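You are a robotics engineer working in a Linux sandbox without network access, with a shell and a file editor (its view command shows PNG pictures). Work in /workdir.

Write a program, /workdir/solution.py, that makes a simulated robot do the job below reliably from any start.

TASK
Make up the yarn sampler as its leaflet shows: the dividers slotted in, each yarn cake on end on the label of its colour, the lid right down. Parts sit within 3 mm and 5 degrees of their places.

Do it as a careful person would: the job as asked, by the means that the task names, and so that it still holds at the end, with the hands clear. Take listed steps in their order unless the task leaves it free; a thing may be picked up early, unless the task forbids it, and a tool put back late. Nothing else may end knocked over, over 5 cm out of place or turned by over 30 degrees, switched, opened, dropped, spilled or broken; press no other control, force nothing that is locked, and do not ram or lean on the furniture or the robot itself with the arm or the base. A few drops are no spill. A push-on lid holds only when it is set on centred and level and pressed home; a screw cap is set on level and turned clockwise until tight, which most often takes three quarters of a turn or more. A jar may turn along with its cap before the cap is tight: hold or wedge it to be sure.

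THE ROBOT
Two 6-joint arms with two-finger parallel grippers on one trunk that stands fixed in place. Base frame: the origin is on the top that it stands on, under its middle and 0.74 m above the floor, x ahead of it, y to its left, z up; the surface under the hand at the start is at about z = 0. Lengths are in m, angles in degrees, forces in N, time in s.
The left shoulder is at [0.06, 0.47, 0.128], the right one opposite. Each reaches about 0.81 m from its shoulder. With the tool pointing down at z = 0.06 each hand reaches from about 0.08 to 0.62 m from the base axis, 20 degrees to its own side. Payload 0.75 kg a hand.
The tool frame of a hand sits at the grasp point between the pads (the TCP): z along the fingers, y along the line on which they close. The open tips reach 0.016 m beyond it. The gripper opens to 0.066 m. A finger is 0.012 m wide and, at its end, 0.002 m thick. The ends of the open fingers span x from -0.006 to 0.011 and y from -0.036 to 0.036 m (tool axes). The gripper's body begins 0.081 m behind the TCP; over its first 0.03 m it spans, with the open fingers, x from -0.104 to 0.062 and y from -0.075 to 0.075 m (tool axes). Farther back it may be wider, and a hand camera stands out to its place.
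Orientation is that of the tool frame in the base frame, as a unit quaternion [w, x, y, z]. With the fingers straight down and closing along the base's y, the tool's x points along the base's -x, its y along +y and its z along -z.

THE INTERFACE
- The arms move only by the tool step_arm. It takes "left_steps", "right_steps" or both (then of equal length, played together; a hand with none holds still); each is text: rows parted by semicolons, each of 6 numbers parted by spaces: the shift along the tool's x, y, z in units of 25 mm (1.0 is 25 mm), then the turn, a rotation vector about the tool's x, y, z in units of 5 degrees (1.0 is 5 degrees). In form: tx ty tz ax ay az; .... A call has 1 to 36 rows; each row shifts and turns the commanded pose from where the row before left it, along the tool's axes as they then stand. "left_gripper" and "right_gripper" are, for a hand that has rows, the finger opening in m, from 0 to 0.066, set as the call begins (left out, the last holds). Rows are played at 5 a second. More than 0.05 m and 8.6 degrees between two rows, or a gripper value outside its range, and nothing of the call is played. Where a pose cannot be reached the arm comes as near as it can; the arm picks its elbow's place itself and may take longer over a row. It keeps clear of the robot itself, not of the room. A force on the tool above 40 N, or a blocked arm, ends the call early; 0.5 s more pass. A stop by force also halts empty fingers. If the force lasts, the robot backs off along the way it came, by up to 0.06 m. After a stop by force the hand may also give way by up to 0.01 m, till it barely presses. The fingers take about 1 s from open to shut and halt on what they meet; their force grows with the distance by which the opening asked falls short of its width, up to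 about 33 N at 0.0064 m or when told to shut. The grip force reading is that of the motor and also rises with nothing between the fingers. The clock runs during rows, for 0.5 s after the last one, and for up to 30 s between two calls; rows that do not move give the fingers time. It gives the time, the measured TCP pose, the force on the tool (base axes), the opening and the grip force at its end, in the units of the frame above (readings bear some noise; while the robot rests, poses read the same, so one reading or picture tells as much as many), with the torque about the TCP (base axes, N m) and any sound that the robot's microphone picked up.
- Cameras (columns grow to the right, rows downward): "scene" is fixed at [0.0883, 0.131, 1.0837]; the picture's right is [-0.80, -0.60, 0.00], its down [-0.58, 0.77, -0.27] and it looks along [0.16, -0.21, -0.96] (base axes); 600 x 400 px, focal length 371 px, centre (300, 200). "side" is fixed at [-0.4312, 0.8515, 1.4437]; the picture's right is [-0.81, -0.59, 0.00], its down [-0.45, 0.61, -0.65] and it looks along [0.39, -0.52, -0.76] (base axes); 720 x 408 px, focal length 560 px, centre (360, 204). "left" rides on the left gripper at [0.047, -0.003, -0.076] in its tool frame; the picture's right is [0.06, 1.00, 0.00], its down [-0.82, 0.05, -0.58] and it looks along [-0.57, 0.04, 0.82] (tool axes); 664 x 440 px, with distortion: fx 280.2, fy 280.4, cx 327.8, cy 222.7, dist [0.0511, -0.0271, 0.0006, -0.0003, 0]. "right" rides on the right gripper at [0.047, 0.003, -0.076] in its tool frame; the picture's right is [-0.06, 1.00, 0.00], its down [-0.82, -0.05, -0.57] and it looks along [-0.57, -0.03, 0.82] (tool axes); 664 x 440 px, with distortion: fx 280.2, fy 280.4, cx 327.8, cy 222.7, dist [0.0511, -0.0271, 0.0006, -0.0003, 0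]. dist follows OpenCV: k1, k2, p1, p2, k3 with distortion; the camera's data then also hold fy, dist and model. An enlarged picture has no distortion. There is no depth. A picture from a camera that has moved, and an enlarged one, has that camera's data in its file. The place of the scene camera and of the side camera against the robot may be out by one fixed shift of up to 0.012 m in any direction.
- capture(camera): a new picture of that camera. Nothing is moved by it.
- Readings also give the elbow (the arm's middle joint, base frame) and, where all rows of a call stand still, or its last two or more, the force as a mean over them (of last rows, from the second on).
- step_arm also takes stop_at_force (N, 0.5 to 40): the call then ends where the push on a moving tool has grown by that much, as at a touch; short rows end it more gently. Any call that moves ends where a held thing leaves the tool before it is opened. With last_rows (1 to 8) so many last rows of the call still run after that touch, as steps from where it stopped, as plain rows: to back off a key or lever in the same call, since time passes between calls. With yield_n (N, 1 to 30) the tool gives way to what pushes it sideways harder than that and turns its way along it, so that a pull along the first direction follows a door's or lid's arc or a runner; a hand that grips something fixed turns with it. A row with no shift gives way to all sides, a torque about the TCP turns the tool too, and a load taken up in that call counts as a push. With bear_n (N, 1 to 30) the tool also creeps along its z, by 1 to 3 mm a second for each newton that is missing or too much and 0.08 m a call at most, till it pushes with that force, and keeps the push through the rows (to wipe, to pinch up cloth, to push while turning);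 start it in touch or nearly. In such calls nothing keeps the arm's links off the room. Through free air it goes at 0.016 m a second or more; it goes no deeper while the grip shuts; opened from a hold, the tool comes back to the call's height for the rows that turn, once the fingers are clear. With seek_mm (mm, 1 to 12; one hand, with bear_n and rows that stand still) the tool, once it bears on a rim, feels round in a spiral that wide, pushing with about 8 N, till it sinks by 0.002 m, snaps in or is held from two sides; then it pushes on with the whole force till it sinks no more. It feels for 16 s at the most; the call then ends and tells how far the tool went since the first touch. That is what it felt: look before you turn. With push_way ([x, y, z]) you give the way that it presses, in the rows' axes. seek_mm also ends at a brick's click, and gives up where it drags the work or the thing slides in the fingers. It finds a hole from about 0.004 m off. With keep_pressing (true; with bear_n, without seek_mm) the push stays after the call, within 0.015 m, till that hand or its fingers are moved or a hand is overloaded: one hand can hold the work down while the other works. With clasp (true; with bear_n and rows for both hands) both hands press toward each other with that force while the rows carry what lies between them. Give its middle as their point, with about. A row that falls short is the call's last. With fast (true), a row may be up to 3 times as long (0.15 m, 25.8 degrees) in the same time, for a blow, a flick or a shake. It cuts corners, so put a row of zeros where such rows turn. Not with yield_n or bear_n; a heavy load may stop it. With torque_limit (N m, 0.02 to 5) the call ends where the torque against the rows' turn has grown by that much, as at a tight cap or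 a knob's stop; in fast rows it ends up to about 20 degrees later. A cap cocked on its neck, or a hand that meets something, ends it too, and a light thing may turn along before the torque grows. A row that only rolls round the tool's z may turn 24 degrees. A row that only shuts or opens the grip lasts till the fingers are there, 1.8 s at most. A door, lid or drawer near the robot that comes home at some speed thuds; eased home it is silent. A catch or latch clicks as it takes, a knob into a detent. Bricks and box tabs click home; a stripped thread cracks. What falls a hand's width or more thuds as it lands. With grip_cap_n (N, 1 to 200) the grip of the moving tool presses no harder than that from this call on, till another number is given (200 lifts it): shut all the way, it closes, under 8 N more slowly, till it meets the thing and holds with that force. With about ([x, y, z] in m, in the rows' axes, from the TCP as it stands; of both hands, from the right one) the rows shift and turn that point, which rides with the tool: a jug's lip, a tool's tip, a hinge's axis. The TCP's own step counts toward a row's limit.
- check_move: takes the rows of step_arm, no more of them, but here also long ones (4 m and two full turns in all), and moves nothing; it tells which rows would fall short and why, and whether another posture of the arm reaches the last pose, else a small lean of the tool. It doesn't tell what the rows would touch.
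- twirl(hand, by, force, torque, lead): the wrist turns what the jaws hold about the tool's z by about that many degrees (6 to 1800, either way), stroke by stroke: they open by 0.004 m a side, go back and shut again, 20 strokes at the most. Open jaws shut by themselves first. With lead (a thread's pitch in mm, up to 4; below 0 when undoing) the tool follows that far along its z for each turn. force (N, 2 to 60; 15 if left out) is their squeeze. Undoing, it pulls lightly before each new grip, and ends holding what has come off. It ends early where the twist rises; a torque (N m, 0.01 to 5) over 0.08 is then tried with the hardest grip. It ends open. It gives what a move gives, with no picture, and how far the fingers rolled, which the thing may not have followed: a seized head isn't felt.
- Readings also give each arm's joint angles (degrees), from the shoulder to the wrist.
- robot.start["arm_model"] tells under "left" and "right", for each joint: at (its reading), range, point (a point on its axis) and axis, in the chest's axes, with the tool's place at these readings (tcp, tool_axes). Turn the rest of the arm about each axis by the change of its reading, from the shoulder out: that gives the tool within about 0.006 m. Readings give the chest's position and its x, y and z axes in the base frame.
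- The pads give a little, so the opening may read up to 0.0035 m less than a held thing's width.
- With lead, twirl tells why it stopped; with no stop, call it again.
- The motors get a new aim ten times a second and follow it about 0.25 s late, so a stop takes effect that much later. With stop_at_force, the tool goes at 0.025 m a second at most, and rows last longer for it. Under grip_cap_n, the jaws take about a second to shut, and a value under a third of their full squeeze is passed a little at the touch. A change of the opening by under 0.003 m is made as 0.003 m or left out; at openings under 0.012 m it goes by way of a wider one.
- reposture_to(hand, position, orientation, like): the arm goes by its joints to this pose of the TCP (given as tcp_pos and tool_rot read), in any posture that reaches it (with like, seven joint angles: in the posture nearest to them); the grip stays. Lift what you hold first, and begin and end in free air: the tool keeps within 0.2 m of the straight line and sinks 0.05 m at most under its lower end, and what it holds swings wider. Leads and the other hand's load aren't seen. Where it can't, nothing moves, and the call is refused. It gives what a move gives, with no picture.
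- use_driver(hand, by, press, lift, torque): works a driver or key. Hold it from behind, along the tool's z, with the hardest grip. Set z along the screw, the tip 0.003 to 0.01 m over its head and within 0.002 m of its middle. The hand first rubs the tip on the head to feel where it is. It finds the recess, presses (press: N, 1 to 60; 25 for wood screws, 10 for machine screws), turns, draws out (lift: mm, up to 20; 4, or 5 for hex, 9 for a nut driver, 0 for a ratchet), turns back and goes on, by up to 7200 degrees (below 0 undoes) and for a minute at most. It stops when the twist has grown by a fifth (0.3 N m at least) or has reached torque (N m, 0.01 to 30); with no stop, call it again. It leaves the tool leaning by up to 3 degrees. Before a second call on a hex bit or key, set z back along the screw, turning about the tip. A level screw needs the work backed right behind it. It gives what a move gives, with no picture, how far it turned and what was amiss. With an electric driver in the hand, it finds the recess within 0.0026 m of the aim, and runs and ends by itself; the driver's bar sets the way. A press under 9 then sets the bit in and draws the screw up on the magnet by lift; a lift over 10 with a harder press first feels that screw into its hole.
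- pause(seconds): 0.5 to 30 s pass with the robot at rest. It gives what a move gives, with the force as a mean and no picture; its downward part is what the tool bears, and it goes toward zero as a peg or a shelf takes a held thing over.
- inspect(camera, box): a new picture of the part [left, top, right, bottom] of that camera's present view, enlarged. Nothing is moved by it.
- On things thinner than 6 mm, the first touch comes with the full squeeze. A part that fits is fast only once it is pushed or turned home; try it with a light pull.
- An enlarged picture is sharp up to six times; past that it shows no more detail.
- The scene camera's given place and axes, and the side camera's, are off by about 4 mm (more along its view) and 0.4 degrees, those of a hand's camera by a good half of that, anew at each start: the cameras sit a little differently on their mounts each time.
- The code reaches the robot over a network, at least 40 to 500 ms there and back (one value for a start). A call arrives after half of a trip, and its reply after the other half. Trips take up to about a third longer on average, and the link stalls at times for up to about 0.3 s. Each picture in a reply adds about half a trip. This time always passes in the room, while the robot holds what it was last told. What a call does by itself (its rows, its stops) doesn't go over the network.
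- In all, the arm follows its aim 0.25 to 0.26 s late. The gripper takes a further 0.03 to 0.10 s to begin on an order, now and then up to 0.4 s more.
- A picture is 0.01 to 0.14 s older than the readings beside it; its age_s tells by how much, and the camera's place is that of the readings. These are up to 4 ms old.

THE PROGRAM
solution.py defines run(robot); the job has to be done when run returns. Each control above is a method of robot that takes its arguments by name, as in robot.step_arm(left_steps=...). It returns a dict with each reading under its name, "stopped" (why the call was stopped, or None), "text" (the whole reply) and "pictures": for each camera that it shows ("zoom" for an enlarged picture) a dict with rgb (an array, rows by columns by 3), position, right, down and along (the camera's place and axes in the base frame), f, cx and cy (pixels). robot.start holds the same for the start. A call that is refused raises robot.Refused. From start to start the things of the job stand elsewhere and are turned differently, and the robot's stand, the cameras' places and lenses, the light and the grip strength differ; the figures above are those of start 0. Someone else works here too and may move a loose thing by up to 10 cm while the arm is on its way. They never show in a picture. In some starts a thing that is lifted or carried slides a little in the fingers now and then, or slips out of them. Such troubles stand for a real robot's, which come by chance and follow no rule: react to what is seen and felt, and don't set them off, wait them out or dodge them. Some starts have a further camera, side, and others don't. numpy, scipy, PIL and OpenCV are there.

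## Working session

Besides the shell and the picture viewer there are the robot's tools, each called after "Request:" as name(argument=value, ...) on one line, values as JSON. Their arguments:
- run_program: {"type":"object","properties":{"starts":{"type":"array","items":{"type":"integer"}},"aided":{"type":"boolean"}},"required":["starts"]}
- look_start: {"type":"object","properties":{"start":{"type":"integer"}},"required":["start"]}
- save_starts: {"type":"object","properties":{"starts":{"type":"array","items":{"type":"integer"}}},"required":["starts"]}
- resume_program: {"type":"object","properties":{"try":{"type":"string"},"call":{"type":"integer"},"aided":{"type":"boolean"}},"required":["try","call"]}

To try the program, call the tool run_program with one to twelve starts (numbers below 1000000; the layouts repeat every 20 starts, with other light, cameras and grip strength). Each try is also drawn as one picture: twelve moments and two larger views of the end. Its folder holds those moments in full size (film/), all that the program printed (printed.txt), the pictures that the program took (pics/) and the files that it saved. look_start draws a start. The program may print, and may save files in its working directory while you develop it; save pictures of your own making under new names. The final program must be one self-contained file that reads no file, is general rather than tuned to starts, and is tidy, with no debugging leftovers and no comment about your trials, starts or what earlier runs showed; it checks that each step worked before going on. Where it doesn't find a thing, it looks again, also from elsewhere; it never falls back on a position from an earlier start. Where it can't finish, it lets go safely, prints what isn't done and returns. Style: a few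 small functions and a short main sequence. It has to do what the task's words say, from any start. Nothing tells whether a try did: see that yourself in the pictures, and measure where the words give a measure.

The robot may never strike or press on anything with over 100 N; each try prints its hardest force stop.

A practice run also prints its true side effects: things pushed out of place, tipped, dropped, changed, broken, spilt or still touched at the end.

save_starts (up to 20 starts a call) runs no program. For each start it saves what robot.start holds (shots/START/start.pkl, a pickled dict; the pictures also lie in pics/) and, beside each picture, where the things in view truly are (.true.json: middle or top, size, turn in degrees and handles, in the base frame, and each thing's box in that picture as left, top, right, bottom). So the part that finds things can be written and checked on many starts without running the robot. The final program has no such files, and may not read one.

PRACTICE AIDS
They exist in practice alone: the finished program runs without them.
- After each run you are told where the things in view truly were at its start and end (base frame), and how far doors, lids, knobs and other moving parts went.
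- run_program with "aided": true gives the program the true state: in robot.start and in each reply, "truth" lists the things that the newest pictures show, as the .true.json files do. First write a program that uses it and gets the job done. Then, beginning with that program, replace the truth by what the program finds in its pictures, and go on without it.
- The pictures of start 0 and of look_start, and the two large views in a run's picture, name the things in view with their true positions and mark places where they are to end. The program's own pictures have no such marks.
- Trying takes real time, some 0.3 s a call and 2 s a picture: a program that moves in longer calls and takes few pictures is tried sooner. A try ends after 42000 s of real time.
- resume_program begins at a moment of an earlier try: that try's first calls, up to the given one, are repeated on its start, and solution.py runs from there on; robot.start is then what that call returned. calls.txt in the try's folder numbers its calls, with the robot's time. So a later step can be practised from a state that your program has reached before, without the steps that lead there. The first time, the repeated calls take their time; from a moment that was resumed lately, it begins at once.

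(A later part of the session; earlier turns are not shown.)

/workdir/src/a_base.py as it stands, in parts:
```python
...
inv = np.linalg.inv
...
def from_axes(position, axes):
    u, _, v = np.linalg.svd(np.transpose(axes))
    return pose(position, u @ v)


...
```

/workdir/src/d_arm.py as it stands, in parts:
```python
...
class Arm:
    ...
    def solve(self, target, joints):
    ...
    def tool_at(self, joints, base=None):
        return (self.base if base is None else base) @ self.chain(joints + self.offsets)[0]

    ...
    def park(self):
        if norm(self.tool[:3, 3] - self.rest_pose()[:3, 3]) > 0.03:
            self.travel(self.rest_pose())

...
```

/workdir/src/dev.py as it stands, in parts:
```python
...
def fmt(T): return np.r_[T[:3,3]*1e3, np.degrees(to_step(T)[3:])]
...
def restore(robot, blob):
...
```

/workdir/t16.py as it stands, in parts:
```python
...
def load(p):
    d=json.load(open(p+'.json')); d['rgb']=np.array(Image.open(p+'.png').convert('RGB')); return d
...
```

View /workdir/runs/028_start4004/film.png

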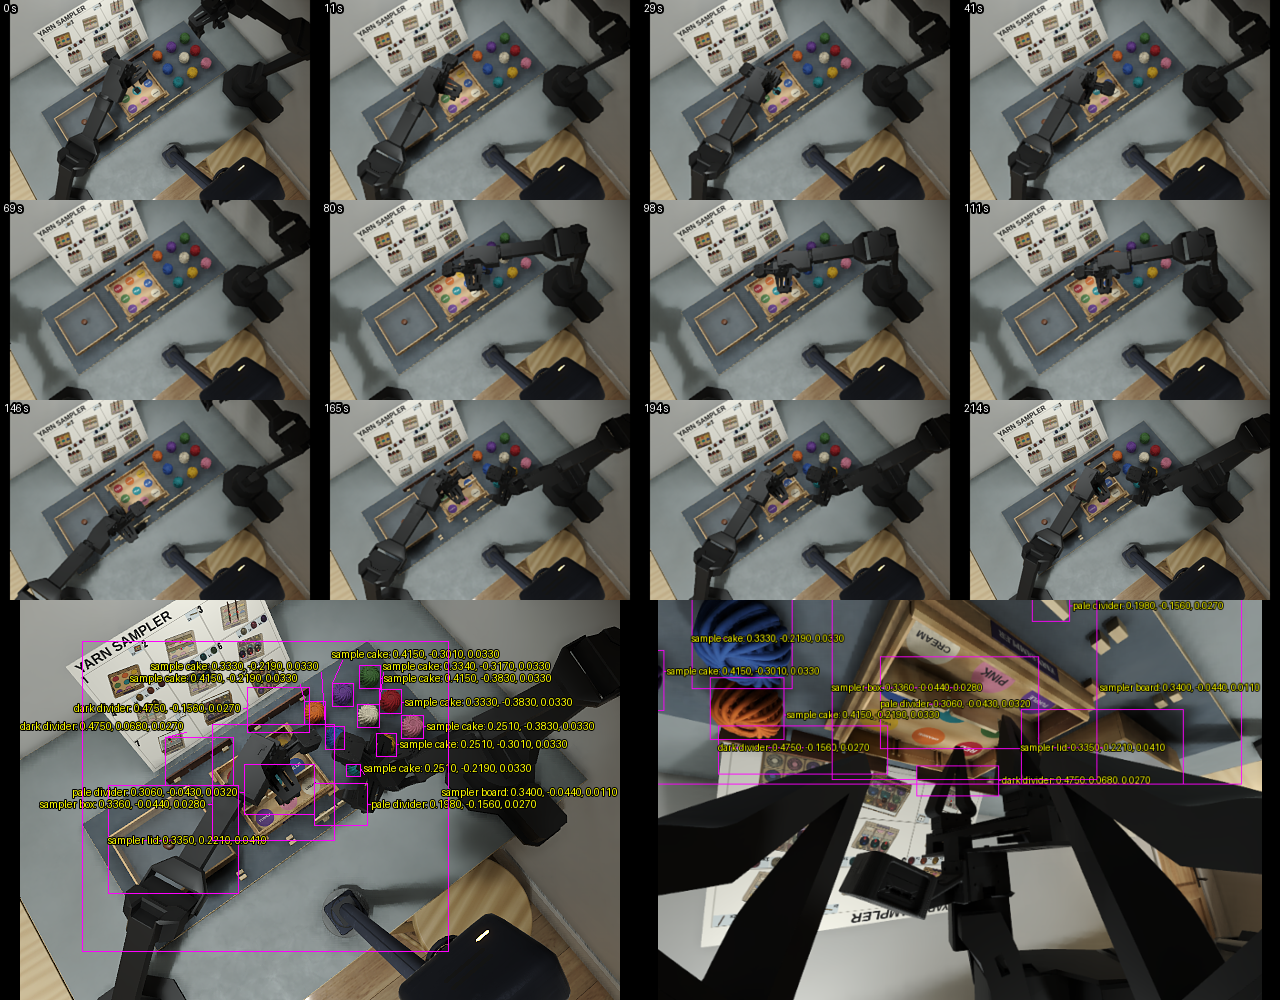

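```bash
cd /workdir && cat src/f_divider.py src/i_main.py; cat mk.sh
```

```text
# ---------------------------------------------------------------- dividers

DIVIDER_GRASP = np.array([0, 0, 0.023])


def slots(kind):
    """The places in the box for the two dividers of a kind."""
    if kind == "pale":
        return [shift(side * PITCH[0] / 2, 0, FLOOR) @ turn("z", 90) for side in (1, -1)]
    return [shift(0, side * PITCH[1] / 2, FLOOR) for side in (1, -1)]


def facing_out(arm, place):
    """The same place of a divider, with its x pointing away from the arm."""
    return place @ turn("z", 180 * (abs(wrap(heading(place[:3, 0]) - arm.outward(place[:3, 3]))) > 90))


def wood_share(views, kind, place):
    """How much of a divider's top edge stands out from the ground beside it as that kind of wood does."""
    end, agree = DIVIDER_LENGTH[kind] / 2, []
    strips = np.array([line((-end, y, DIVIDER_HEIGHT), (end, y, DIVIDER_HEIGHT))[:, :3] for y in (0, 0.022, -0.022)])
    for view in views:
        pixels = view.project(carry(place, strips))
        pixels = pixels[:, view.shows(pixels).all(0)]
        if pixels.size:
            grey = sample(view.image, pixels).mean(-1)
            bright = grey[0] > 1.6 * np.median(grey[1:], 1).max()
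            brown = norm(sample(view.tint, pixels[0]) - BROWN_TINT, axis=1) < 0.18
            agree += list((bright if kind == "pale" else brown & ~bright)[grey[0] > 22])
    return sum(agree) / max(len(agree), 30)


def find_divider(views, kind):
    """The pose of a divider that stands on edge on the board; else None."""
    taken = [place for place in (np.eye(4), find_lid(views, least=0.6)) if place is not None]
    places = search(views, divider_marks(kind), (0, 0), AREA, np.arange(-90, 90, 2))
    places = [place for place in places if not any(covers(other, place[:3, 3]) for other in taken)
              and np.all(np.abs(place[:2, 3]) < BOARD_HALF - 0.01)]
    doubt = spread((0.004, 0.0007, 0.0005), (0.2, 0.2, 0.7))
    guesses = [place @ shift(y=y) for place in places[:4] for y in (-0.002, 0, 0.002)]
    fits = [best_fit(views, divider_shape(kind), guess, doubt) for guess in guesses]
    scores = [share * wood_share(views, kind, place) ** 2 for place, _, share in fits]
    FITS[:] = [(f[0][:2, 3] * 1e3, round(float(f[2]), 2), round(float(s), 2)) for f, s in zip(fits, scores)]  #dev
    print("    dividers", kind, sorted(FITS, key=lambda f: -f[2])[:6])  #dev
    return fits[np.argmax(scores)][0] if max(scores, default=0) > (0.45 if kind == "pale" else 0.3) else None
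FITS = []  #dev


def fetch_divider(bench, kind):
    """Takes a divider from its holder. Returns the arm, the divider's pose in its tool's frame and its slot."""
    place = bench.seek("a %s divider" % kind, functools.partial(find_divider, kind=kind))
    slot = min(bench.free[kind], key=lambda slot: norm(slot[:2, 3] - place[:2, 3]))
    for arm in bench.nearest(place[:3, 3]):
        ends = [facing_out(arm, end) for end in (place, slot)]
        lean = least_lean(arm, [(carry(end, DIVIDER_GRASP), heading(end[:3, 0])) for end in ends], spare=6)
        if lean:
            break
    else:
        raise Setback("the %s divider is out of reach" % kind)
    hold, place = grasp(DIVIDER_GRASP, 0, lean), ends[0]
    arm.travel(shift(z=0.05) @ place @ hold)
    view = arm.picture()
    before = place  #dev
    place, _, share = best_fit([view], divider_shape(kind), place, spread((0.0005, 0.003, 0.0007), (0.3, 0.2, 0.6)))
    note("pick", view=view, place=place, kind=kind)  #dev
    print("  by hand %.2f" % share, fmt(inv(before) @ place))  #dev
    if share < 0.4:
        raise Setback("the %s divider is no longer where it was" % kind)
    arm.grip(0.03)
    arm.settle(place @ hold, 0.0012)
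    arm.seize("the %s divider" % kind, 0.001, 0.007)
    held = np.diag([1, 0, 1, 1]) @ (inv(arm.tool) @ place)[:, 3]
    held = pose(held[:3], inv(hold)[:3, :3])
    print("  picked", kind, arm.side, "lean", lean, "width", arm.width, fmt(hold @ held))  #dev
    arm.move(shift(z=0.03) @ arm.tool, pace=0.008)
    return arm, held, slot


def see_divider(bench, arm, kind, expected):
    """Measures a divider at the box with both hands' cameras."""
    shape, helper, tool = divider_shape(kind), bench.other(arm), arm.tool
    views, solids = [hand.picture() for hand in (arm, helper)], shape.at(expected).solids
    for hand, view in zip((arm, helper), views):
        hand.locate(view, bench.box, solids)
    expected = arm.tool @ inv(tool) @ expected
    views[1] = helper.picture(views[1].frame_round(carry(expected @ np.diag([1.1, 1, 1, 1]), shape.edges[:, :3])))
    for scale, least in ((1, 0.62), (2.5, 0.62), (4, 0.62), (0.5, 0.5)):
        along = 0.0008 if expected[2, 3] < LEDGE else 0.004 * scale
        doubt = spread((along, 0.001, 0.004 * scale), (0.6, 2.5 * scale, 0.6))
        place, _, share = best_fit(views, shape, expected, doubt, bench.box.solids)
        print("    seen %.2f" % share, "vs expected", fmt(inv(expected) @ place))  #dev
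        note("see", views=views, place=place, kind=kind, expected=expected, solids=bench.box.solids)  #dev
        if share > least:
            return place
    raise Setback("the %s divider is not where it should be" % kind)


class HeldDivider:
    """A divider in a hand on its way into a slot, whose x points away from the arm."""

    def __init__(self, bench, arm, kind, held, slot):
        self.bench, self.arm, self.kind, self.held, self.slot = bench, arm, kind, held, slot
        self.length = DIVIDER_LENGTH[kind]

    def tool_for(self, near, far, gap=0.0):
        """The tool pose that has the near and the far foot at these heights, the near one a gap from its place."""
        foot = self.slot @ shift(gap - self.length / 2, 0, near - FLOOR)
        return foot @ turn("y", np.degrees((near - far) / self.length)) @ shift(self.length / 2) @ inv(self.held)

    def look(self):
        """For the near and the far foot: how far off it is along and across the slot, and its height."""
        place = see_divider(self.bench, self.arm, self.kind, self.arm.tool @ self.held)
        self.held, ends = inv(self.arm.tool) @ place, np.outer((-0.5, 0.5), (self.length, 0, 0))
        print("  feet", (carry(inv(self.slot) @ place, ends) - ends).ravel() * 1e3, self.arm.reply[self.arm.side + "_contact_force"])  #dev
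        return np.transpose(carry(inv(self.slot) @ place, ends) - ends + (0, 0, FLOOR))

    def hover(self):
        """Brings the divider over its slot, the near end low."""
        for _ in range(4):
            self.arm.settle(self.tool_for(LIP + 0.005, LIP + 0.017, 0.0025), 0.001)
            along, across, height = self.look()
            if abs(along[0] - 0.0025) < 0.0013 and np.abs(across).max() < 0.002 and height.min() > LIP:
                break

    def pass_lip(self):
        """Sets the near end against the wall and swings the far end down inside the lip. Tells if it went."""
        level = RIB_TOP + 0.001
        self.arm.move(self.tool_for(level, level + 0.012, 0.0025), pace=0.003)
        for push in (4, 6, 8):
            if self.arm.tool[2, 3] > self.tool_for(level, level + 0.012)[2, 3] + 0.0025:
                self.arm.move(self.tool_for(level, level + 0.012, 0.002), pace=0.003, force=NO_FORCE)
            to_wall = -push * self.slot[:3, 0]
            self.arm.move(self.tool_for(level, level + 0.012, -0.0005), pace=0.003, force=to_wall)
            along, across, height = self.look()
            if height[0] > LIP - 0.0008 or abs(across[0]) > 0.005:
                return False
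            if along[0] < 0.0007:
                self.arm.move(self.tool_for(level - 0.001, level - 0.004, -0.0005), pace=0.003, force=to_wall)
                return True
            self.arm.move(self.tool_for(level + 0.001, level + 0.012, 0.002), pace=0.003, force=NO_FORCE)
        return False

    def pass_ribs(self):
        """Steers each foot over the gap between its ribs and lowers it, until both are in. Tells if they are."""
        for _ in range(7):
            _, across, height = self.look()
            inside = (np.abs(across) < 0.0013) & (height < RIB_TOP - 0.002)
            if inside.all() or height.max() > LIP - 0.0008:
                return inside.all()
            aside = np.abs(across) > 0.0013
            self.arm.move(self.tool_for(*np.where(aside, RIB_TOP + 0.001, height)), pace=0.002, force=NO_FORCE)
            self.arm.move(self.tool_for(RIB_TOP - 0.005, RIB_TOP - 0.005), pace=0.003, force=NO_FORCE)
        return False

    def press_home(self):
        """Pushes the divider down, harder each time, until it is seen to stand on the floor."""
        self.arm.move(self.tool_for(FLOOR + 0.008, FLOOR + 0.008), pace=0.003, force=NO_FORCE)
        for push in (5, 10, 15):
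            self.arm.move(self.tool_for(FLOOR, FLOOR), pace=0.003, force=(0, 0, -push))
            if self.look()[2].max() < FLOOR + 0.0012:
                break
        self.arm.move(self.arm.tool, force=NO_FORCE)

    def slot_in(self):
        """Works the divider into its slot; where it catches, lifts it and begins again."""
        for _ in range(8):
            self.hover()
            if self.pass_lip() and self.pass_ribs():
                return self.press_home()
            self.arm.move(self.arm.tool, force=NO_FORCE)
            self.arm.move(shift(z=0.015) @ self.arm.tool, pace=0.004)
        raise Setback("the %s divider does not go in" % self.kind)


def is_seated(slot, place):
    return np.all(np.abs(to_step(inv(slot) @ place)) < (0.01, 0.002, 0.0015, 0.07, 0.012, 0.02))


def put_divider(bench, kind):
    """Brings a divider to its slot while the other hand looks on, and checks that it is right down."""
    arm, held, chosen = fetch_divider(bench, kind)
    slot, helper = facing_out(arm, chosen), bench.other(arm)
    divider = HeldDivider(bench, arm, kind, held, slot)
    over = divider.tool_for(LIP + 0.022, LIP + 0.034)
    raised = shift(z=over[2, 3] - arm.tool[2, 3]) @ arm.tool
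    arm.move(raised, over)
    x, y = (-0.19, 0.15) if kind == "pale" else (-0.08, 0.22)
    helper.travel(helper.peering((x, helper.sign * y, 0.18)))
    divider.slot_in()
    arm.let_go(0.014)
    place = see_divider(bench, arm, kind, slot)
    print("  released", fmt(inv(slot) @ place))  #dev
    if not is_seated(slot, place):
        raise Setback("the %s divider is not right down" % kind)
    bench.box += divider_shape(kind).at(slot)
    bench.free[kind] = [other for other in bench.free[kind] if other is not chosen]


# ---------------------------------------------------------------- the job

def set_up(bench):
    """Finds the box and teaches both arms where it is."""
    for arm in bench.arms:
        arm.unfold()
    if not any(bench.find_box(camera) for camera in ("scene", "side") if camera in bench.robot.start["pictures"]):
        raise Setback("the box is nowhere to be seen")
    for arm in bench.arms:
        bench.calibrate(arm)


def back_off(bench):
    """Sets down what a hand still holds where it was taken from, and clears the bench."""
    for arm in bench.arms:
        if arm.taken_from is not None and arm.width > 0.001:
            arm.travel(shift(z=0.015) @ arm.taken_from)
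            arm.settle(shift(z=0.015) @ arm.taken_from)
            arm.move(arm.taken_from, pace=0.003, force=NO_FORCE)
        if arm.width < OPEN - 0.003:
            arm.let_go(arm.width + 0.006)
        arm.park()
        arm.unfold()


def succeeds(bench, action):
    try:
        action(bench)
    except (Setback, bench.robot.Refused) as setback:
        print("Setback:", setback)
        note("setback", views=[arm.picture() for arm in bench.arms] + [bench.overhead((0, 0), AREA)])  #dev
        return False
    return True


def attempt(bench, step):
    """Tries a step up to five times, once of them seeking by the hands' cameras first. Tells whether it worked."""
    for count in range(5):
        bench.hands_first = count == 2
        if succeeds(bench, step):
            return True
        succeeds(bench, back_off)
    return False


def main(robot):
    bench = Bench(robot)
    steps = [("finding the box", set_up)]
    for kind in ("pale", "dark"):
        steps += [("a %s divider" % kind, functools.partial(put_divider, kind=kind))] * 2
    steps += [("the %s cake" % yarn, functools.partial(put_cake, yarn=yarn)) for yarn in YARNS]
    steps += [("the check of the cakes", check_cakes), ("the lid", put_lid), ("taking the hands away", Bench.clear)]
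    for index, (name, step) in enumerate(steps):
        print("==", name, robot.calls)  #dev
        checkpoint(bench, str(index)) if index else None  #dev
        if not attempt(bench, step):
            print("Not done:", ", ".join(name for name, _ in steps[index:]))
            return
    print("The sampler is made up.")


#!/bin/bash
cd /workdir; cat src/[a-i]_*.py src/dev.py src/$1.py > solution.py; python -m pyflakes solution.py 2>/dev/null; python -c "import ast;ast.parse(open('solution.py').read())"
```

```bash
cd /workdir && cat src/a_base.py src/e_bench.py; ls src; ls runs/028_start4004 runs/028_start4004/pics | head -60
```

```text
"""Makes up the yarn sampler: pale dividers, dark dividers, nine cakes, lid.

The fixed camera finds the parts; the hands' cameras measure each part against the box on its way in.
All places are kept in the box's frame: the origin lies on the board under the box's middle, x points
to the row that the leaflet fills first. Poses are 4 x 4 matrices, lengths metres.
"""
import functools
import itertools

import cv2
import numpy as np
from scipy.linalg import block_diag
from scipy.spatial.transform import Rotation

# The kit's measures.
BOARD = 0.011
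BOARD_HALF = np.array([0.17, 0.41])
FLOOR = 0.006
CAKE_SEAT = 0.0051
LEDGE = 0.0225
RIB_TOP = 0.029
LIP = 0.0344
INSIDE = np.array([0.088, 0.094])
LIP_OUTSIDE = np.array([0.0902, 0.0962])
OUTSIDE = np.array([0.0965, 0.1025])
PITCH = np.array([0.060, 0.064])
LABEL_RADIUS = 0.0209
DIVIDER_LENGTH = {"pale": 0.187, "dark": 0.175}
DIVIDER_HEIGHT = 0.032
DIVIDER_THICKNESS = 0.004
CAKE_RADIUS = 0.025
CAKE_HEIGHT = 0.044
LID_HEIGHT = 0.0383
LID_WALL = 0.0036
LID_BEVEL = 0.0017
KNOB_TOP = 0.059

# The widest opening, the middle of the pads in the tool's frame, and a height clear of all parts.
OPEN = 0.066
PADS = np.array([0.001, 0, 0.009])
CRUISE = 0.113
NO_FORCE = (0, 0, 0)
# Half the size of the area round the box in which parts are sought.
AREA = (0.19, 0.46)

# Each yarn's cell, in the leaflet's order, and its tint as (log red/green, log blue/green).
YARNS = {
    "red": ((1, 1), (1.26, 0.13)), "orange": ((1, 0), (0.62, -0.70)), "yellow": ((1, -1), (0.21, -1.17)),
    "green": ((0, 1), (-0.43, -0.55)), "teal": ((0, 0), (-1.06, 0.08)), "blue": ((0, -1), (-0.44, 0.57)),
    "purple": ((-1, 1), (0.43, 0.75)), "pink": ((-1, 0), (0.47, 0.18)), "cream": ((-1, -1), (0.07, -0.14)),
}
GROUND_TINT = (-0.08, 0.05)
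WOOD_TINT = (0.10, -0.18)
BROWN_TINT = (0.26, -0.14)

inv = np.linalg.inv
norm = np.linalg.norm


class Setback(Exception):
    """A step did not work out as it should."""


# ---------------------------------------------------------------- poses

def pose(position=(0, 0, 0), rotation=np.eye(3)):
    result = np.eye(4)
    result[:3, :3], result[:3, 3] = rotation, position
    return result


def shift(x=0.0, y=0.0, z=0.0):
    return pose((x, y, z))


def turn(axis, degrees):
    return pose(rotation=Rotation.from_euler(axis, degrees, degrees=True).as_matrix())


def from_step(step):
    """The pose of a shift and a rotation vector."""
    return pose(step[:3], cv2.Rodrigues(np.array(step[3:6], float))[0])


def to_step(frame):
    return np.r_[frame[:3, 3], Rotation.from_matrix(frame[:3, :3]).as_rotvec()]


def from_axes(position, axes):
    u, _, v = np.linalg.svd(np.transpose(axes))
    return pose(position, u @ v)


def carry(frame, points):
    return np.asarray(points) @ frame[:3, :3].T + frame[:3, 3]


def heading(vector):
    return np.degrees(np.arctan2(vector[1], vector[0]))


def wrap(degrees, period=360.0):
    return (degrees + period / 2) % period - period / 2


def pointing_down(position, yaw, lean=0.0):
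    """A tool pose: the camera faces along yaw and the fingertips lean that way."""
    return shift(*position) @ turn("z", yaw) @ turn("y", 180 - lean)


def adjoint(frame):
    """Turns a small step in a frame's own axes into the same step about the origin."""
    rotation = frame[:3, :3]
    return np.block([[rotation, np.cross(frame[:3, 3], rotation.T).T], [np.zeros((3, 3)), rotation]])


def spread(metres, degrees):
    """The covariance of a pose step."""
    return np.diag(np.r_[np.broadcast_to(metres, 3), np.radians(np.broadcast_to(degrees, 3))] ** 2)


# ---------------------------------------------------------------- the bench

class Bench:
    """Both arms, a fixed camera, and the box with what is in it so far."""

    def __init__(self, robot):
        self.robot = robot
        self.arms = [Arm(robot, "left"), Arm(robot, "right")]
        self.box = box_shape()
        self.free = {kind: slots(kind) for kind in DIVIDER_LENGTH}
        self.camera = self.scene = None
        self.hands_first = False

    def other(self, arm):
        return self.arms[arm is self.arms[0]]

    def nearest(self, point):
        """The arms, the one with the shorter way to the point first."""
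        return sorted(self.arms, key=lambda arm: norm(carry(arm.base, arm.pivots[0]) - point))

    def clear(self):
        for arm in self.arms:
            arm.park()

    def overhead(self, middle, half):
        """An enlarged view of a level area from the fixed camera."""
        box = self.scene.frame_round(np.add(corners(half, LIP), (*middle[:2], 0)))
        view = View(self.robot.inspect(camera=self.camera, box=box)["pictures"]["zoom"])
        view.pose = self.scene.pose
        return view

    def survey(self):
        """Views of the box and of the whole board, with the arms out of the way."""
        self.clear()
        views = [self.overhead((0, 0), OUTSIDE)] + [self.overhead((0, y), (AREA[0], 0.17)) for y in (-0.29, 0, 0.29)]
        frame, _, share = best_fit(views[:1], self.box, np.eye(4), spread((0.002, 0.002, 1e-5), (1e-3, 1e-3, 0.5)))
        print("    survey box %.2f" % share, fmt(frame))  #dev
        for view in (self.scene, *views) if share > 0.55 else ():
            view.pose = inv(frame) @ view.pose
        return views

    def survey_by_hand(self):
        """Views of the whole board from the hands' cameras."""
        self.clear()
        views = []
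        for arm in self.arms:
            for x in (-0.1, 0.08):
                arm.travel(arm.peering((x - 0.07, arm.sign * 0.21, 0.3), (x, arm.sign * 0.21, 0)))
                views.append(arm.picture())
                arm.locate(views[-1], self.box)
            arm.park()
        return views

    def seek(self, what, finder):
        """What the finder makes out in one kind of survey, or else in the other."""
        surveys = [self.survey, self.survey_by_hand]
        for survey in reversed(surveys) if self.hands_first else surveys:
            found = finder(survey())
            if found is not None:
                return found
        raise Setback(what + " is nowhere to be seen")

    def find_box(self, camera):
        """Finds the empty box by its labels and sets the camera and both arms in its frame. Tells if it did."""
        self.camera, self.scene = camera, View(self.robot.capture(camera=camera)["pictures"][camera])
        for place in search([self.scene], label_marks(), (0.35, 0), (0.25, 0.4), np.arange(0, 360, 3), BOARD)[:3]:
            self.scene.pose = inv(place) @ self.scene.given
            view, doubt = self.overhead((0, 0), (0.12, 0.12)), spread(0.011, (0.4, 0.4, 3))
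            start = fit([view], box_shape(rims=False), np.eye(4), doubt, reaches=WIDE_REACHES)[0]
            frame, _, share = fit([view], self.box, np.eye(4), doubt, start=start, reaches=(2, 1.5, 1.5))
            if share > 0.6:
                self.scene.pose, place = inv(frame) @ self.scene.pose, place @ frame
                for arm in self.arms:
                    arm.base = inv(shift(*place[:2, 3], BOARD) @ turn("z", heading(place[:3, 0])))
                return True
        return False

    def calibrate(self, arm):
        """Looks at the empty box in six postures, which tells where the tool truly is."""
        self.other(arm).park()
        out, fitted = arm.outward((0, 0)), 0
        above = [pointing_down(carry(turn("z", out), (-back, 0, z)), out + yaw)
                 for back, z, yaw in ((0.08, 0.17, 0), (0.05, 0.11, 80), (0.05, 0.11, -80), (0.05, 0.09, 0))]
        aside = [arm.peering((x, arm.sign * y, 0.22)) for x, y in ((-0.17, 0.14), (0.06, 0.24))]
        for tool in above + aside:
            arm.move(tool)
            if tool is above[0]:
                arm.gauge_play()
            view = arm.picture()
            for start in search([view], label_marks(), (0, 0), (0.06, 0.06), np.arange(-12, 13))[:1]:
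                start = fit([view], box_shape(rims=False), start, spread(0.02, 5), reaches=WIDE_REACHES)[0]
                fitted += arm.locate(view, self.box, start=start)
        if fitted < 4:
            raise Setback("the %s hand's camera does not make out the box" % arm.side)


def ground_under(point):
    """The height of what a loose part stands on: the box's floor, the board, or the table beside it."""
    if np.all(np.abs(point[:2]) < INSIDE):
        return CAKE_SEAT
    return 0.0 if np.all(np.abs(point[:2]) < BOARD_HALF) else -BOARD


def covers(place, point):
    """Whether the box or the lid, at that place, covers the point."""
    return np.all(np.abs(carry(inv(place), point)[:2]) < OUTSIDE + 0.008)


def grasp(point, yaw, lean):
    """The tool pose that has the middle of the pads at the point."""
    return pointing_down(point, yaw, lean) @ shift(*-PADS)


def least_lean(arm, spots, spare=0):
    """The least lean with which the arm can grasp at each point and yaw, lift from there, and still lean
    less by the spare angle; else None."""
    for lean in range(4, 33, 4):
        tools = [grasp(point, yaw, lean - less) for point, yaw in spots for less in {0, spare}]
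        if all(arm.reaches(tool) and arm.reaches(shift(z=CRUISE - tool[2, 3]) @ tool) for tool in tools):
            return lean


a_base.py
b_view.py
c_find.py
d_arm.py
dev.py
e_bench.py
f_divider.py
g_cake.py
h_lid.py
i_main.py
x1.py
x10.py
x11.py
x12.py
x2.py
x3.py
x4.py
x5.py
x6.py
x7.py
x8.py
x9.py
runs/028_start4004:
calls.txt
film
film.png
pics
printed.txt
solution.py

runs/028_start4004/pics:
000_left.json
000_left.png
000_right.json
000_right.png
000_scene.json
000_scene.png
000_side.json
000_side.png
003_scene.json
003_scene.png
004_zoom.json
004_zoom.png
015_left.json
015_left.png
018_left.json
018_left.png
023_left.json
023_left.png
026_left.json
026_left.png
028_left.json
028_left.png
032_left.json
032_left.png
045_right.json
045_right.png
048_right.json
048_right.png
053_right.json
053_right.png
056_right.json
056_right.png
058_right.json
058_right.png
062_right.json
062_right.png
065_zoom.json
065_zoom.png
066_zoom.json
066_zoom.png
067_zoom.json
067_zoom.png
068_zoom.json
068_zoom.png
071_left.json
071_left.png
086_left.json
086_left.png
087_right.json
087_right.png
088_zoom.json
```

```bash
cd /workdir && cp solution.py final_028.py && cat src/dev.py src/x10.py src/x11.py ck.sh final.sh; ./mk.sh x10; cat runs/028_start4004/pics/086_left.json
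```

```text
# ---- development harness
import pickle, time, zlib
np.set_printoptions(suppress=True, precision=2, linewidth=200)
def fmt(T): return np.r_[T[:3,3]*1e3, np.degrees(to_step(T)[3:])]
NOTES=[]
def note(tag, **data):
    for k,v in data.items():
        if isinstance(v,View): data[k]=pack(v)
        if isinstance(v,list) and v and isinstance(v[0],View): data[k]=[pack(x) for x in v]
    NOTES.append(dict(tag=tag, call=SPY.calls if SPY else 0, truth=SPY.truth if SPY else None, **data))
def pack(v):
    d={k:x for k,x in v.__dict__.items() if k in ('given','pose','focal','centre','lens','size')}; d['png']=cv2.imencode('.png',v.rgb)[1] if hasattr(v,'rgb') else None; d['_view']=1
    return d
SPY=None
class Spy:
    def __init__(s, robot):
        global SPY
        s._r=robot; s.start=robot.start; s.Refused=robot.Refused; s.calls=0; s.truth=robot.start.get('truth'); s.log=[]; SPY=s
    def __getattr__(s, name):
        def call(**kw):
            r=getattr(s._r,name)(**kw); s.calls+=1
            if r.get('truth'): s.truth=r['truth']
            s.log.append((name,kw,{k:v for k,v in r.items() if k not in('pictures','text','truth')}))
            if r.get('stopped'): print('   !! stopped', s.calls, r['stopped'])
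            if 'sound' in r.get('text',''): print('   !! sound', s.calls, [l for l in r['text'].split('\n') if 'sound' in l])
            return r
        return call
def dev_run(body, robot):
    spy=Spy(robot)
    import io,contextlib,traceback
    out=io.StringIO()
    try:
        with contextlib.redirect_stdout(out): body(spy)
    except Exception:
        out.write(traceback.format_exc()+'!! CRASH\n'); print(traceback.format_exc()[-500:])
    finally:
        open('log.txt','w').write(out.getvalue())
        print('\n'.join([l[:110] for l in out.getvalue().split('\n') if l.startswith(('Setback','Not done','The sampler','   !!'))][-12:]))
        pickle.dump(dict(notes=NOTES, log=spy.log, start={k:v for k,v in robot.start.items() if k!='pictures'}), open('notes.pkl','wb'))
def checkpoint(bench, name):
    d=dict(arms=[{k:v for k,v in a.__dict__.items() if k not in('robot','reply')} for a in bench.arms], box=(bench.box.edges,bench.box.solids), free=bench.free,
           scene=pack(bench.scene), extra={k:v for k,v in bench.__dict__.items() if k not in ('arms','box','free','scene','robot')})
    d['scene']['png']=None
    pickle.dump(d,open('ck_%s.pkl'%name,'wb')); print('CHECKPOINT',name,'call',SPY.calls)
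def restore(robot, blob):
    import base64
    d=pickle.loads(zlib.decompress(base64.b64decode(blob)))
    b=Bench.__new__(Bench); b.robot=robot; b.arms=[]
    for a in d['arms']:
        arm=Arm.__new__(Arm); arm.__dict__.update(a); arm.robot=robot; arm.reply=robot.start; b.arms.append(arm)
    b.box=Shape([d['box'][0]],d['box'][1]); b.free=d['free']; b.scene=View.__new__(View); b.scene.__dict__.update(d['scene']); b.__dict__.update(d['extra'])
    return b
def run(robot): dev_run(main,robot)
def body(robot):
    bench = restore(robot, BLOB)
    print(attempt(bench, put_lid))
    bench.clear()
def run(robot): dev_run(body,robot)
#!/bin/bash
# ck.sh RUNDIR name xN : build with an embedded checkpoint
cd /workdir; ./mk.sh $3
python - <<P
import zlib,base64
b=base64.b64encode(zlib.compress(open('runs/$1/ck_$2.pkl','rb').read())).decode()
open('solution.py','a').write('\nBLOB=%r\n'%b)
P
#!/bin/bash
cd /workdir; cat src/[a-i]_*.py | grep -v '#dev$' | sed 's/^def main(robot)/def run(robot)/' | python -c "
import sys,re
s=sys.stdin.read()
s=re.sub(r'\n+(# -{20,} .*)\n', r'\n\n\n\1\n', s)
open('$1','w').write(s.rstrip()+'\n')"
{"position": [0.309, 0.0292, 0.1415], "right": [0.9998, 0.0126, -0.0166], "down": [0.0209, -0.623, 0.782], "along": [-0.0004, -0.7822, -0.6231], "f": 280.2, "cx": 327.8, "cy": 222.7, "fy": 280.4, "dist": [0.0511, -0.0271, 0.0006, -0.0003, 0], "model": "radial", "age_s": 0.135}
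```

Request:
run_program(starts=[4004])

```text
start 4004: the program ran to its end; ended at 1134 s after 729 calls; force stops 0; side effects: none; picture: runs/029_start4004/film.png
truly, at the start (base frame, m): pale divider middle [0.198, 0.068, 0.027], turned -90.0 degrees; dark divider middle [0.475, 0.068, 0.027], turned -90.0 degrees; pale divider middle [0.198, -0.156, 0.027], turned -90.0 degrees; dark divider middle [0.475, -0.156, 0.027], turned -90.0 degrees; sample cake middle [0.333, -0.383, 0.033], turned -90.0 degrees; sample cake middle [0.415, -0.219, 0.033], turned -50.0 degrees; sample cake middle [0.251, -0.301, 0.033], turned -10.0 degrees; sample cake middle [0.415, -0.383, 0.033], turned 30.0 degrees; sample cake middle [0.251, -0.219, 0.033], turned 70.0 degrees; sample cake middle [0.333, -0.219, 0.033], turned 110.0 degrees; sample cake middle [0.415, -0.301, 0.033], turned 150.0 degrees; sample cake middle [0.251, -0.383, 0.033], turned -170.0 degrees; sample cake middle [0.334, -0.317, 0.033], turned 177.0 degrees; sampler lid middle [0.335, 0.221, 0.041], turned -90.0 degrees; sampler box middle [0.335, -0.044, 0.028], turned -90.0 degrees; sampler board middle [0.34, -0.044, 0.011], turned -90.0 degrees
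truly, at the end (base frame, m): pale divider middle [0.304, -0.044, 0.032], turned -90.0 degrees; dark divider middle [0.334, -0.011, 0.032], turned 0.0 degrees; pale divider middle [0.364, -0.044, 0.032], turned -90.0 degrees; dark divider middle [0.334, -0.076, 0.032], turned -180.0 degrees; sample cake middle [0.394, 0.02, 0.038], turned -80.0 degrees; sample cake middle [0.395, -0.043, 0.038], turned -41.0 degrees; sample cake middle [0.394, -0.107, 0.038], turned -10.0 degrees; sample cake middle [0.334, 0.02, 0.038], turned 58.0 degrees; sample cake middle [0.335, -0.043, 0.038], turned 59.0 degrees; sample cake middle [0.334, -0.108, 0.038], turned 109.0 degrees; sample cake middle [0.275, 0.02, 0.038], turned 166.0 degrees; sample cake middle [0.274, -0.045, 0.038], turned -152.0 degrees; sample cake middle [0.275, -0.108, 0.038], turned -172.0 degrees; sampler lid middle [0.335, -0.044, 0.063], turned -90.0 degrees; yellow baby jumper middle [0.622, 0.741, 0.029], its own corners (two of the hem, then the upper outer ends) [[0.58, 0.812, 0.006], [0.688, 0.631, 0.009], [0.673, 0.771, 0.008], [0.665, 0.769, 0.005]], the middle of its top edge [0.659, 0.798, 0.019], 21% lying open; finishing basket middle [0.625, 0.725, 0.04], turned -90.0 degrees
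The sampler is made up.
```

```bash
cd /workdir && sed -n 1,75p runs/029_start4004/log.txt | cut -c1-170; ls runs/028_start4004/pics | tail -12; cat runs/028_start4004/pics/$(ls runs/028_start4004/pics | grep left.json | tail -1); echo; cat off.py; cat t56.py
```

```text
== finding the box 0
    locate left 0.96 [  5.63 -24.16  10.78  -3.91   0.13   1.65]
    locate left 0.94 [-2.66 -3.41 -0.38 -0.05 -0.18 -0.09]
    locate left 0.95 [-0.98 -0.8   0.01  0.13  0.   -0.02]
    locate left 0.93 [ 0.16  0.6  -0.03  0.    0.03 -0.01]
    locate left 0.88 [-3.34  0.98 -0.87 -0.01 -0.03 -0.51]
    locate left 0.93 [-0.12  1.53 -2.54  0.32  0.26  0.19]
    locate right 0.98 [ 5.74 -4.5  -0.82  1.06  0.9  -0.09]
    locate right 0.95 [-1.12 -1.17 -0.09 -0.07  0.02  0.05]
    locate right 0.95 [-0.17  0.2   0.02 -0.01  0.06 -0.02]
    locate right 0.98 [-0.11 -0.12  0.37 -0.02 -0.01  0.  ]
    locate right 0.94 [ 1.24  0.62  0.06  0.19  0.02 -0.01]
    locate right 0.96 [-0.97  0.08 -0.61 -0.01  0.25  0.03]
== a pale divider 45
CHECKPOINT 1 call 45
    survey box 0.93 [ 0.02 -0.03  0.   -0.   -0.    0.  ]
    lid [(array([ -0.15, 265.02,  -0.95,   0.  ,   0.04,   0.1 ]), 0.89), (array([ -6.49, 259.1 ,  -0.47,  -0.2 ,  -0.3 ,  90.04]), 0.59), (array([-15.9 ,   0.25,  20.76,
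    dividers pale [(array([-137.11,  112.01]), 0.93, 0.85), (array([-136.96,  111.99]), 0.91, 0.84), (array([-136.81,  112.02]), 0.91, 0.83), (array([-137.02, -112.12]), 
  by hand 0.77 [-0.02 -0.17  0.   -0.02  0.    0.19]
  gripped the pale divider left 0.003 32.7
  picked pale left lean 16 width 0.003 [-0.43  0.    0.1   0.    0.    0.  ]
    first share 0.42
    locate left 0.97 [ 0.75 -1.08  0.97 -0.16 -0.06 -0.03]
    locate right 0.85 [ 0.37  0.92  0.41  0.08 -0.03  0.11]
    seen 0.86 vs expected [-1.32 -0.52 -8.5   0.43 -0.99  0.15]
  feet [ 3.23  1.44 23.94  2.6   1.46 39.18] [-5.9, 11.0, -0.9]
    locate left 0.97 [-0.22  0.05 -0.12  0.02  0.   -0.04]
    locate right 0.91 [-0.09 -0.03  0.21  0.03 -0.04  0.02]
    seen 0.87 vs expected [-0.02 -0.01  0.33  0.1   0.05  0.08]
  feet [ 2.58  0.08 33.67  2.26 -0.12 44.62] [-5.8, 12.7, -1.8]
    locate left 0.97 [-0.16 -0.5  -0.21 -0.02  0.03 -0.03]
    locate right 0.90 [ 0.36 -0.82 -0.08 -0.01 -0.01 -0.04]
    seen 0.84 vs expected [ 1.28  0.28 -0.3   0.38 -2.55 -0.3 ]
  feet [ 2.37  1.43 19.98  1.24  0.52 40.48] [5.8, -18.0, -0.4]
    locate left 0.95 [ 0.07  0.01  0.01 -0.    0.02  0.02]
    locate right 0.90 [-0.04 -0.06  0.13  0.02 -0.02  0.02]
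    seen 0.88 vs expected [ 1.68 -0.18  0.05 -0.2  -2.81  0.68]
  feet [ 0.43  0.01 19.72 -0.78  3.45 40.71] [2.4, -15.4, -1.7]
    locate left 0.83 [-0.23  0.   -1.05  0.1   0.05  0.01]
    locate right 0.71 [-0.41 -0.74 -0.53 -0.01  0.06 -0.06]
    seen 0.88 vs expected [ 1.37 -0.27  0.44 -0.51 -1.53 -0.2 ]
  feet [-0.4  -0.09 19.02 -0.41  0.16 20.94] [-5.9, 2.5, -0.8]
    first share 0.31
    locate left 0.86 [-0.21 -0.4   1.39 -0.11 -0.03 -0.02]
    locate right 0.92 [ 0.24  0.65  0.58  0.05 -0.06  0.06]
    seen 0.88 vs expected [-0.22 -0.01 -0.18  0.    0.06 -0.04]
  feet [-0.35  0.21 -0.29 -0.35 -0.35 -0.67] [-1.3, -0.1, 10.4]
    locate left 0.95 [ 0.43  0.19 -0.02 -0.   -0.01  0.01]
    locate right 0.88 [-0.02  0.13  0.04  0.01 -0.01  0.02]
    seen 0.82 vs expected [ 0.17 -1.05 -0.11  0.32  0.03  0.03]
  released [ 0.4   0.65 -0.42  0.42  0.11 -0.06]
== a pale divider 100
CHECKPOINT 2 call 100
    survey box 0.91 [ 0.15  0.86 -0.   -0.    0.   -0.02]
    lid [(array([ -0.28, 264.46,  -1.17,   0.17,   0.01,   0.12]), 0.92), (array([ -6.35, 258.1 ,  -1.38,  -0.44,  -0.24,  90.08]), 0.64), (array([-9.41,  0.55,  5.49, -0
    dividers pale [(array([-137.12, -112.84]), 0.89, 0.82), (array([-137.03, -112.99]), 0.89, 0.81), (array([-136.94, -113.06]), 0.89, 0.81), (array([-136.99,  -38.97]), 
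  by hand 0.99 [ 0.02 -0.38  0.03  0.06 -0.   -0.06]
  gripped the pale divider right 0.003 33.1
  picked pale right lean 4 width 0.003 [-0.07  0.    1.13  0.   -0.    0.  ]
    locate right 0.72 [-0.65 -0.09 -0.52 -0.06  0.1  -0.01]
    locate left 0.86 [-0.58 -0.62  0.56 -0.03 -0.02 -0.13]
    seen 0.75 vs expected [ 0.56  0.03  0.73 -0.58 -0.06 -0.33]
  feet [ 3.08  1.91 32.76  2.66  0.88 45.22] [1.4, 0.2, -3.8]
    first share 0.46
    locate right 0.72 [-0.08  1.44  0.18  0.06 -0.07 -0.  ]
    locate left 0.84 [ 0.25  1.29 -0.2   0.07  0.01  0.07]
    seen 0.72 vs expected [-0.09 -0.5  -0.42 -0.46 -0.09  0.37]
  feet [-0.5  -3.89 25.26 -0.89 -3.45 37.31] [5.3, 13.0, -1.2]
    locate right 0.78 [ 0.29 -0.02 -0.01 -0.06 -0.06 -0.05]
    locate left 0.86 [-0.13  0.23  0.15 -0.01 -0.01 -0.03]
    seen 0.75 vs expected [ 0.41  0.44  0.15  0.02 -0.53  0.26]
  feet [-0.47 -2.57 25.74 -0.48 -2.65 26.73] [-4.4, -1.5, 1.7]
    locate right 0.72 [ 0.04 -0.04  0.12 -0.01  0.   -0.02]
    locate left 0.81 [-0.13  0.46 -0.04  0.02 -0.01 -0.01]
    seen 0.81 vs expected [ 0.19  0.    0.17  0.48 -0.72 -0.43]
135_left.json
135_left.png
136_right.json
136_right.png
137_zoom.json
137_zoom.png
142_left.json
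142_left.png
143_right.json
143_right.png
144_zoom.json
144_zoom.png
{"position": [0.3127, 0.0112, 0.1482], "right": [0.9991, 0.018, -0.0377], "down": [0.0357, -0.835, 0.549], "along": [-0.0216, -0.5499, -0.835], "f": 280.2, "cx": 327.8, "cy": 222.7, "fy": 280.4, "dist": [0.0511, -0.0271, 0.0006, -0.0003, 0], "model": "radial", "age_s": 0.11}
# offline helpers
import glob,sys
exec(''.join(open(f).read() for f in sorted(glob.glob('src/[a-i]_*.py'))))
exec(open('src/dev.py').read())
def unpack(d):
    if isinstance(d,list): return [unpack(x) for x in d]
    if not (isinstance(d,dict) and d.get('_view')): return d
    v=View.__new__(View); v.__dict__.update(d); v.rgb=cv2.imdecode(d['png'],1); v.image=cv2.GaussianBlur(v.rgb.astype(np.float32),(0,0),0.7); return v
def loadrun(r):
    D=pickle.load(open(sorted(glob.glob(f'runs/{r}*/notes.pkl'))[-1],'rb'))
    return D
def notes(r,*tags):
    return [{k:unpack(v) for k,v in n.items()} for n in loadrun(r)['notes'] if not tags or n['tag'] in tags]
def draw(v,shapes=(),sc=1,text='',gain=1):
    im=cv2.resize(np.clip(255*(v.rgb/255.)**(1/gain),0,255).astype(np.uint8),None,fx=sc,fy=sc,interpolation=cv2.INTER_CUBIC if sc>1 else cv2.INTER_AREA).copy()
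    for k,(sh,fr,oth) in enumerate(shapes):
        _,px,_=seen_edges(v,sh,fr,oth)
        for p in (px+0.5)*sc-0.5: cv2.circle(im,(int(p[0]*16),int(p[1]*16)),14,[(0,255,0),(255,0,255),(0,255,255),(255,255,0)][k%4],-1,cv2.LINE_AA,4)
    cv2.putText(im,text,(4,16),0,0.5,(255,0,255),1); return im
def show(ims,n,out='v/a.png'):
    h=max(i.shape[0] for i in ims);w=max(i.shape[1] for i in ims)
    M=np.zeros((h*((len(ims)+n-1)//n),w*n,3),np.uint8)
    for k,i in enumerate(ims): M[(k//n)*h:(k//n)*h+i.shape[0],(k%n)*w:(k%n)*w+i.shape[1]]=i
    cv2.imwrite(out,M[...,::-1])
def plot(series,w=260,h=200,yr=None,text=''):
    im=np.full((h,w,3),255,np.uint8); X=np.concatenate([s[0] for s in series]);Y=np.concatenate([s[1] for s in series]); y0,y1=yr or (Y.min(),Y.max())
    f=lambda x,y:(int(8+(x-X.min())/(np.ptp(X)+1e-9)*(w-16)),int(h-8-(y-y0)/(y1-y0+1e-9)*(h-16)))
    for y in np.arange(np.ceil(y0*2)/2,y1,0.5): cv2.line(im,f(X.min(),y),f(X.max(),y),(200,200,200)); cv2.putText(im,'%.1f'%y,f(X.min(),y),0,0.3,(0,0,0))
    for k,(x,y) in enumerate(series): cv2.polylines(im,[np.array([f(a,b) for a,b in zip(x,y)])],False,[(200,0,0),(0,0,200),(0,150,0)][k%3],1,cv2.LINE_AA)
    cv2.putText(im,text,(40,12),0,0.4,(0,0,0)); return im
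from off import *
import base64
class R: start={}
b=restore(R, base64.b64encode(zlib.compress(open('runs/025_start2021/ck_5.pkl','rb').read())))
for x in np.arange(0.19,-0.2,-0.038):
    row=''
    for y in np.arange(-0.45,0.46,0.04):
        foot=np.array([x,y,0]); foot[2]=ground_under(foot)
        try: a,lean,yaw,c=plan_cake(b,foot,seat_of('red'),[]); row+=' %s%2d'%(a.side[0],lean)
        except Setback: row+='  --'
    print('%5.2f'%x,row)
```

```bash
cd /workdir && cat > t63.py <<'E'
from off import *
import base64, json
class R: start={}
b=restore(R, base64.b64encode(zlib.compress(open('runs/029_start4004/ck_2.pkl','rb').read())))
a=b.arms[0]
print('029 joints',np.degrees(a.joints), 'aim', np.degrees(a.aim), 'low', np.degrees(a.low), 'play', np.degrees(a.play), 'off', np.degrees(a.offsets))
for f in sorted(glob.glob('runs/028_start4004/pics/*_left.json')):
    d=json.load(open(f)); g=from_axes(d['position'],[d['right'],d['down'],d['along']])
    j=a.solve(g@inv(a.given_mount),a.joints)
    print(f[-13:],np.degrees(j), fmt(a.tool_at(j))[:3])
a.joints=j; a.aim=j
def fake(aims,**k):
    print('send', np.degrees(np.min(aims,0)), np.degrees(np.max(aims,0)), len(aims)); a.aim=aims[-1]
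a.send=fake
a.park()
E
python t63.py
```

```text
029 joints [ 62.75  44.67  48.49   2.48  84.34 -30.04] aim [ 62.58  42.45  47.9    2.25  84.06 -29.42] low [-0.33  0.57  0.79 -0.07  0.07 -0.52] play [0.53 1.3  0.27 0.25 0.4  0.6 ] off [-0.56 -0.41  0.22  1.64 -3.19  1.18]
000_left.json [ 64.31  47.79  14.69   0.03 118.19  63.8 ] [-52.46  30.87 216.28]
015_left.json [59.87 34.09 47.23 -2.13 95.52 -2.15] [-10.37  54.75 181.24]
018_left.json [61.78 41.06 49.   -1.73 93.   78.09] [-23.83  39.29 106.61]
023_left.json [ 61.7   40.97  49.17  -2.17  93.07 -81.57] [-22.34  41.2  106.58]
026_left.json [61.6  40.53 53.31 -1.56 89.43 -2.07] [-24.49  42.54  89.08]
028_left.json [ 74.62   3.78  98.4  -22.1   56.94  41.6 ] [-105.86   92.22  178.37]
032_left.json [ 35.84  16.24  82.73  29.96  75.18 -77.04] [ 42.77 160.15 174.  ]
071_left.json [ 67.15   9.4  105.78   6.65  53.11 -28.75] [-134.26  110.4    85.73]
086_left.json [ 60.81  35.84  66.41   9.41  64.12 -34.97] [-28.79  -1.77  76.28]
092_left.json [ 60.54  36.    65.19   9.93  65.72 -35.32] [-28.24  -1.51  80.94]
098_left.json [ 60.39  35.91  67.43  10.39  63.49 -35.99] [-28.54   0.79  70.52]
104_left.json [ 60.53  36.9   65.11   9.26  66.72 -34.85] [-28.55   2.63  71.11]
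108_left.json [ 61.46  42.12  56.07   5.41  75.46 -30.76] [-25.78   0.09  64.05]
113_left.json [ 62.    42.49  56.02   4.22  75.45 -30.74] [-27.25  -0.27  60.18]
118_left.json [ 62.23  44.51  52.06   3.38  79.56 -30.69] [-27.19  -0.19  60.13]
124_left.json [ 62.42  46.99  47.38   2.75  83.96 -30.42] [-26.86  -0.77  59.57]
129_left.json [ 63.08  50.34  41.5    1.26  89.27 -30.2 ] [-28.33  -1.43  56.47]
135_left.json [ 63.1   50.84  43.53   1.11  86.7  -30.  ] [-27.69  -1.92  40.83]
142_left.json [ 63.06  51.47  38.31   1.1   92.86 -29.46] [-28.76   1.01  61.82]
send [ 48.97  11.19  20.4   -0.17  85.6  -29.09] [ 63.06  54.52  82.74   1.23 106.    -9.2 ] 19
send [  0.39 -10.98  86.27  -1.82  86.02  -7.22] [46.32  7.69 97.44 -0.31 98.13 -0.22] 19
```

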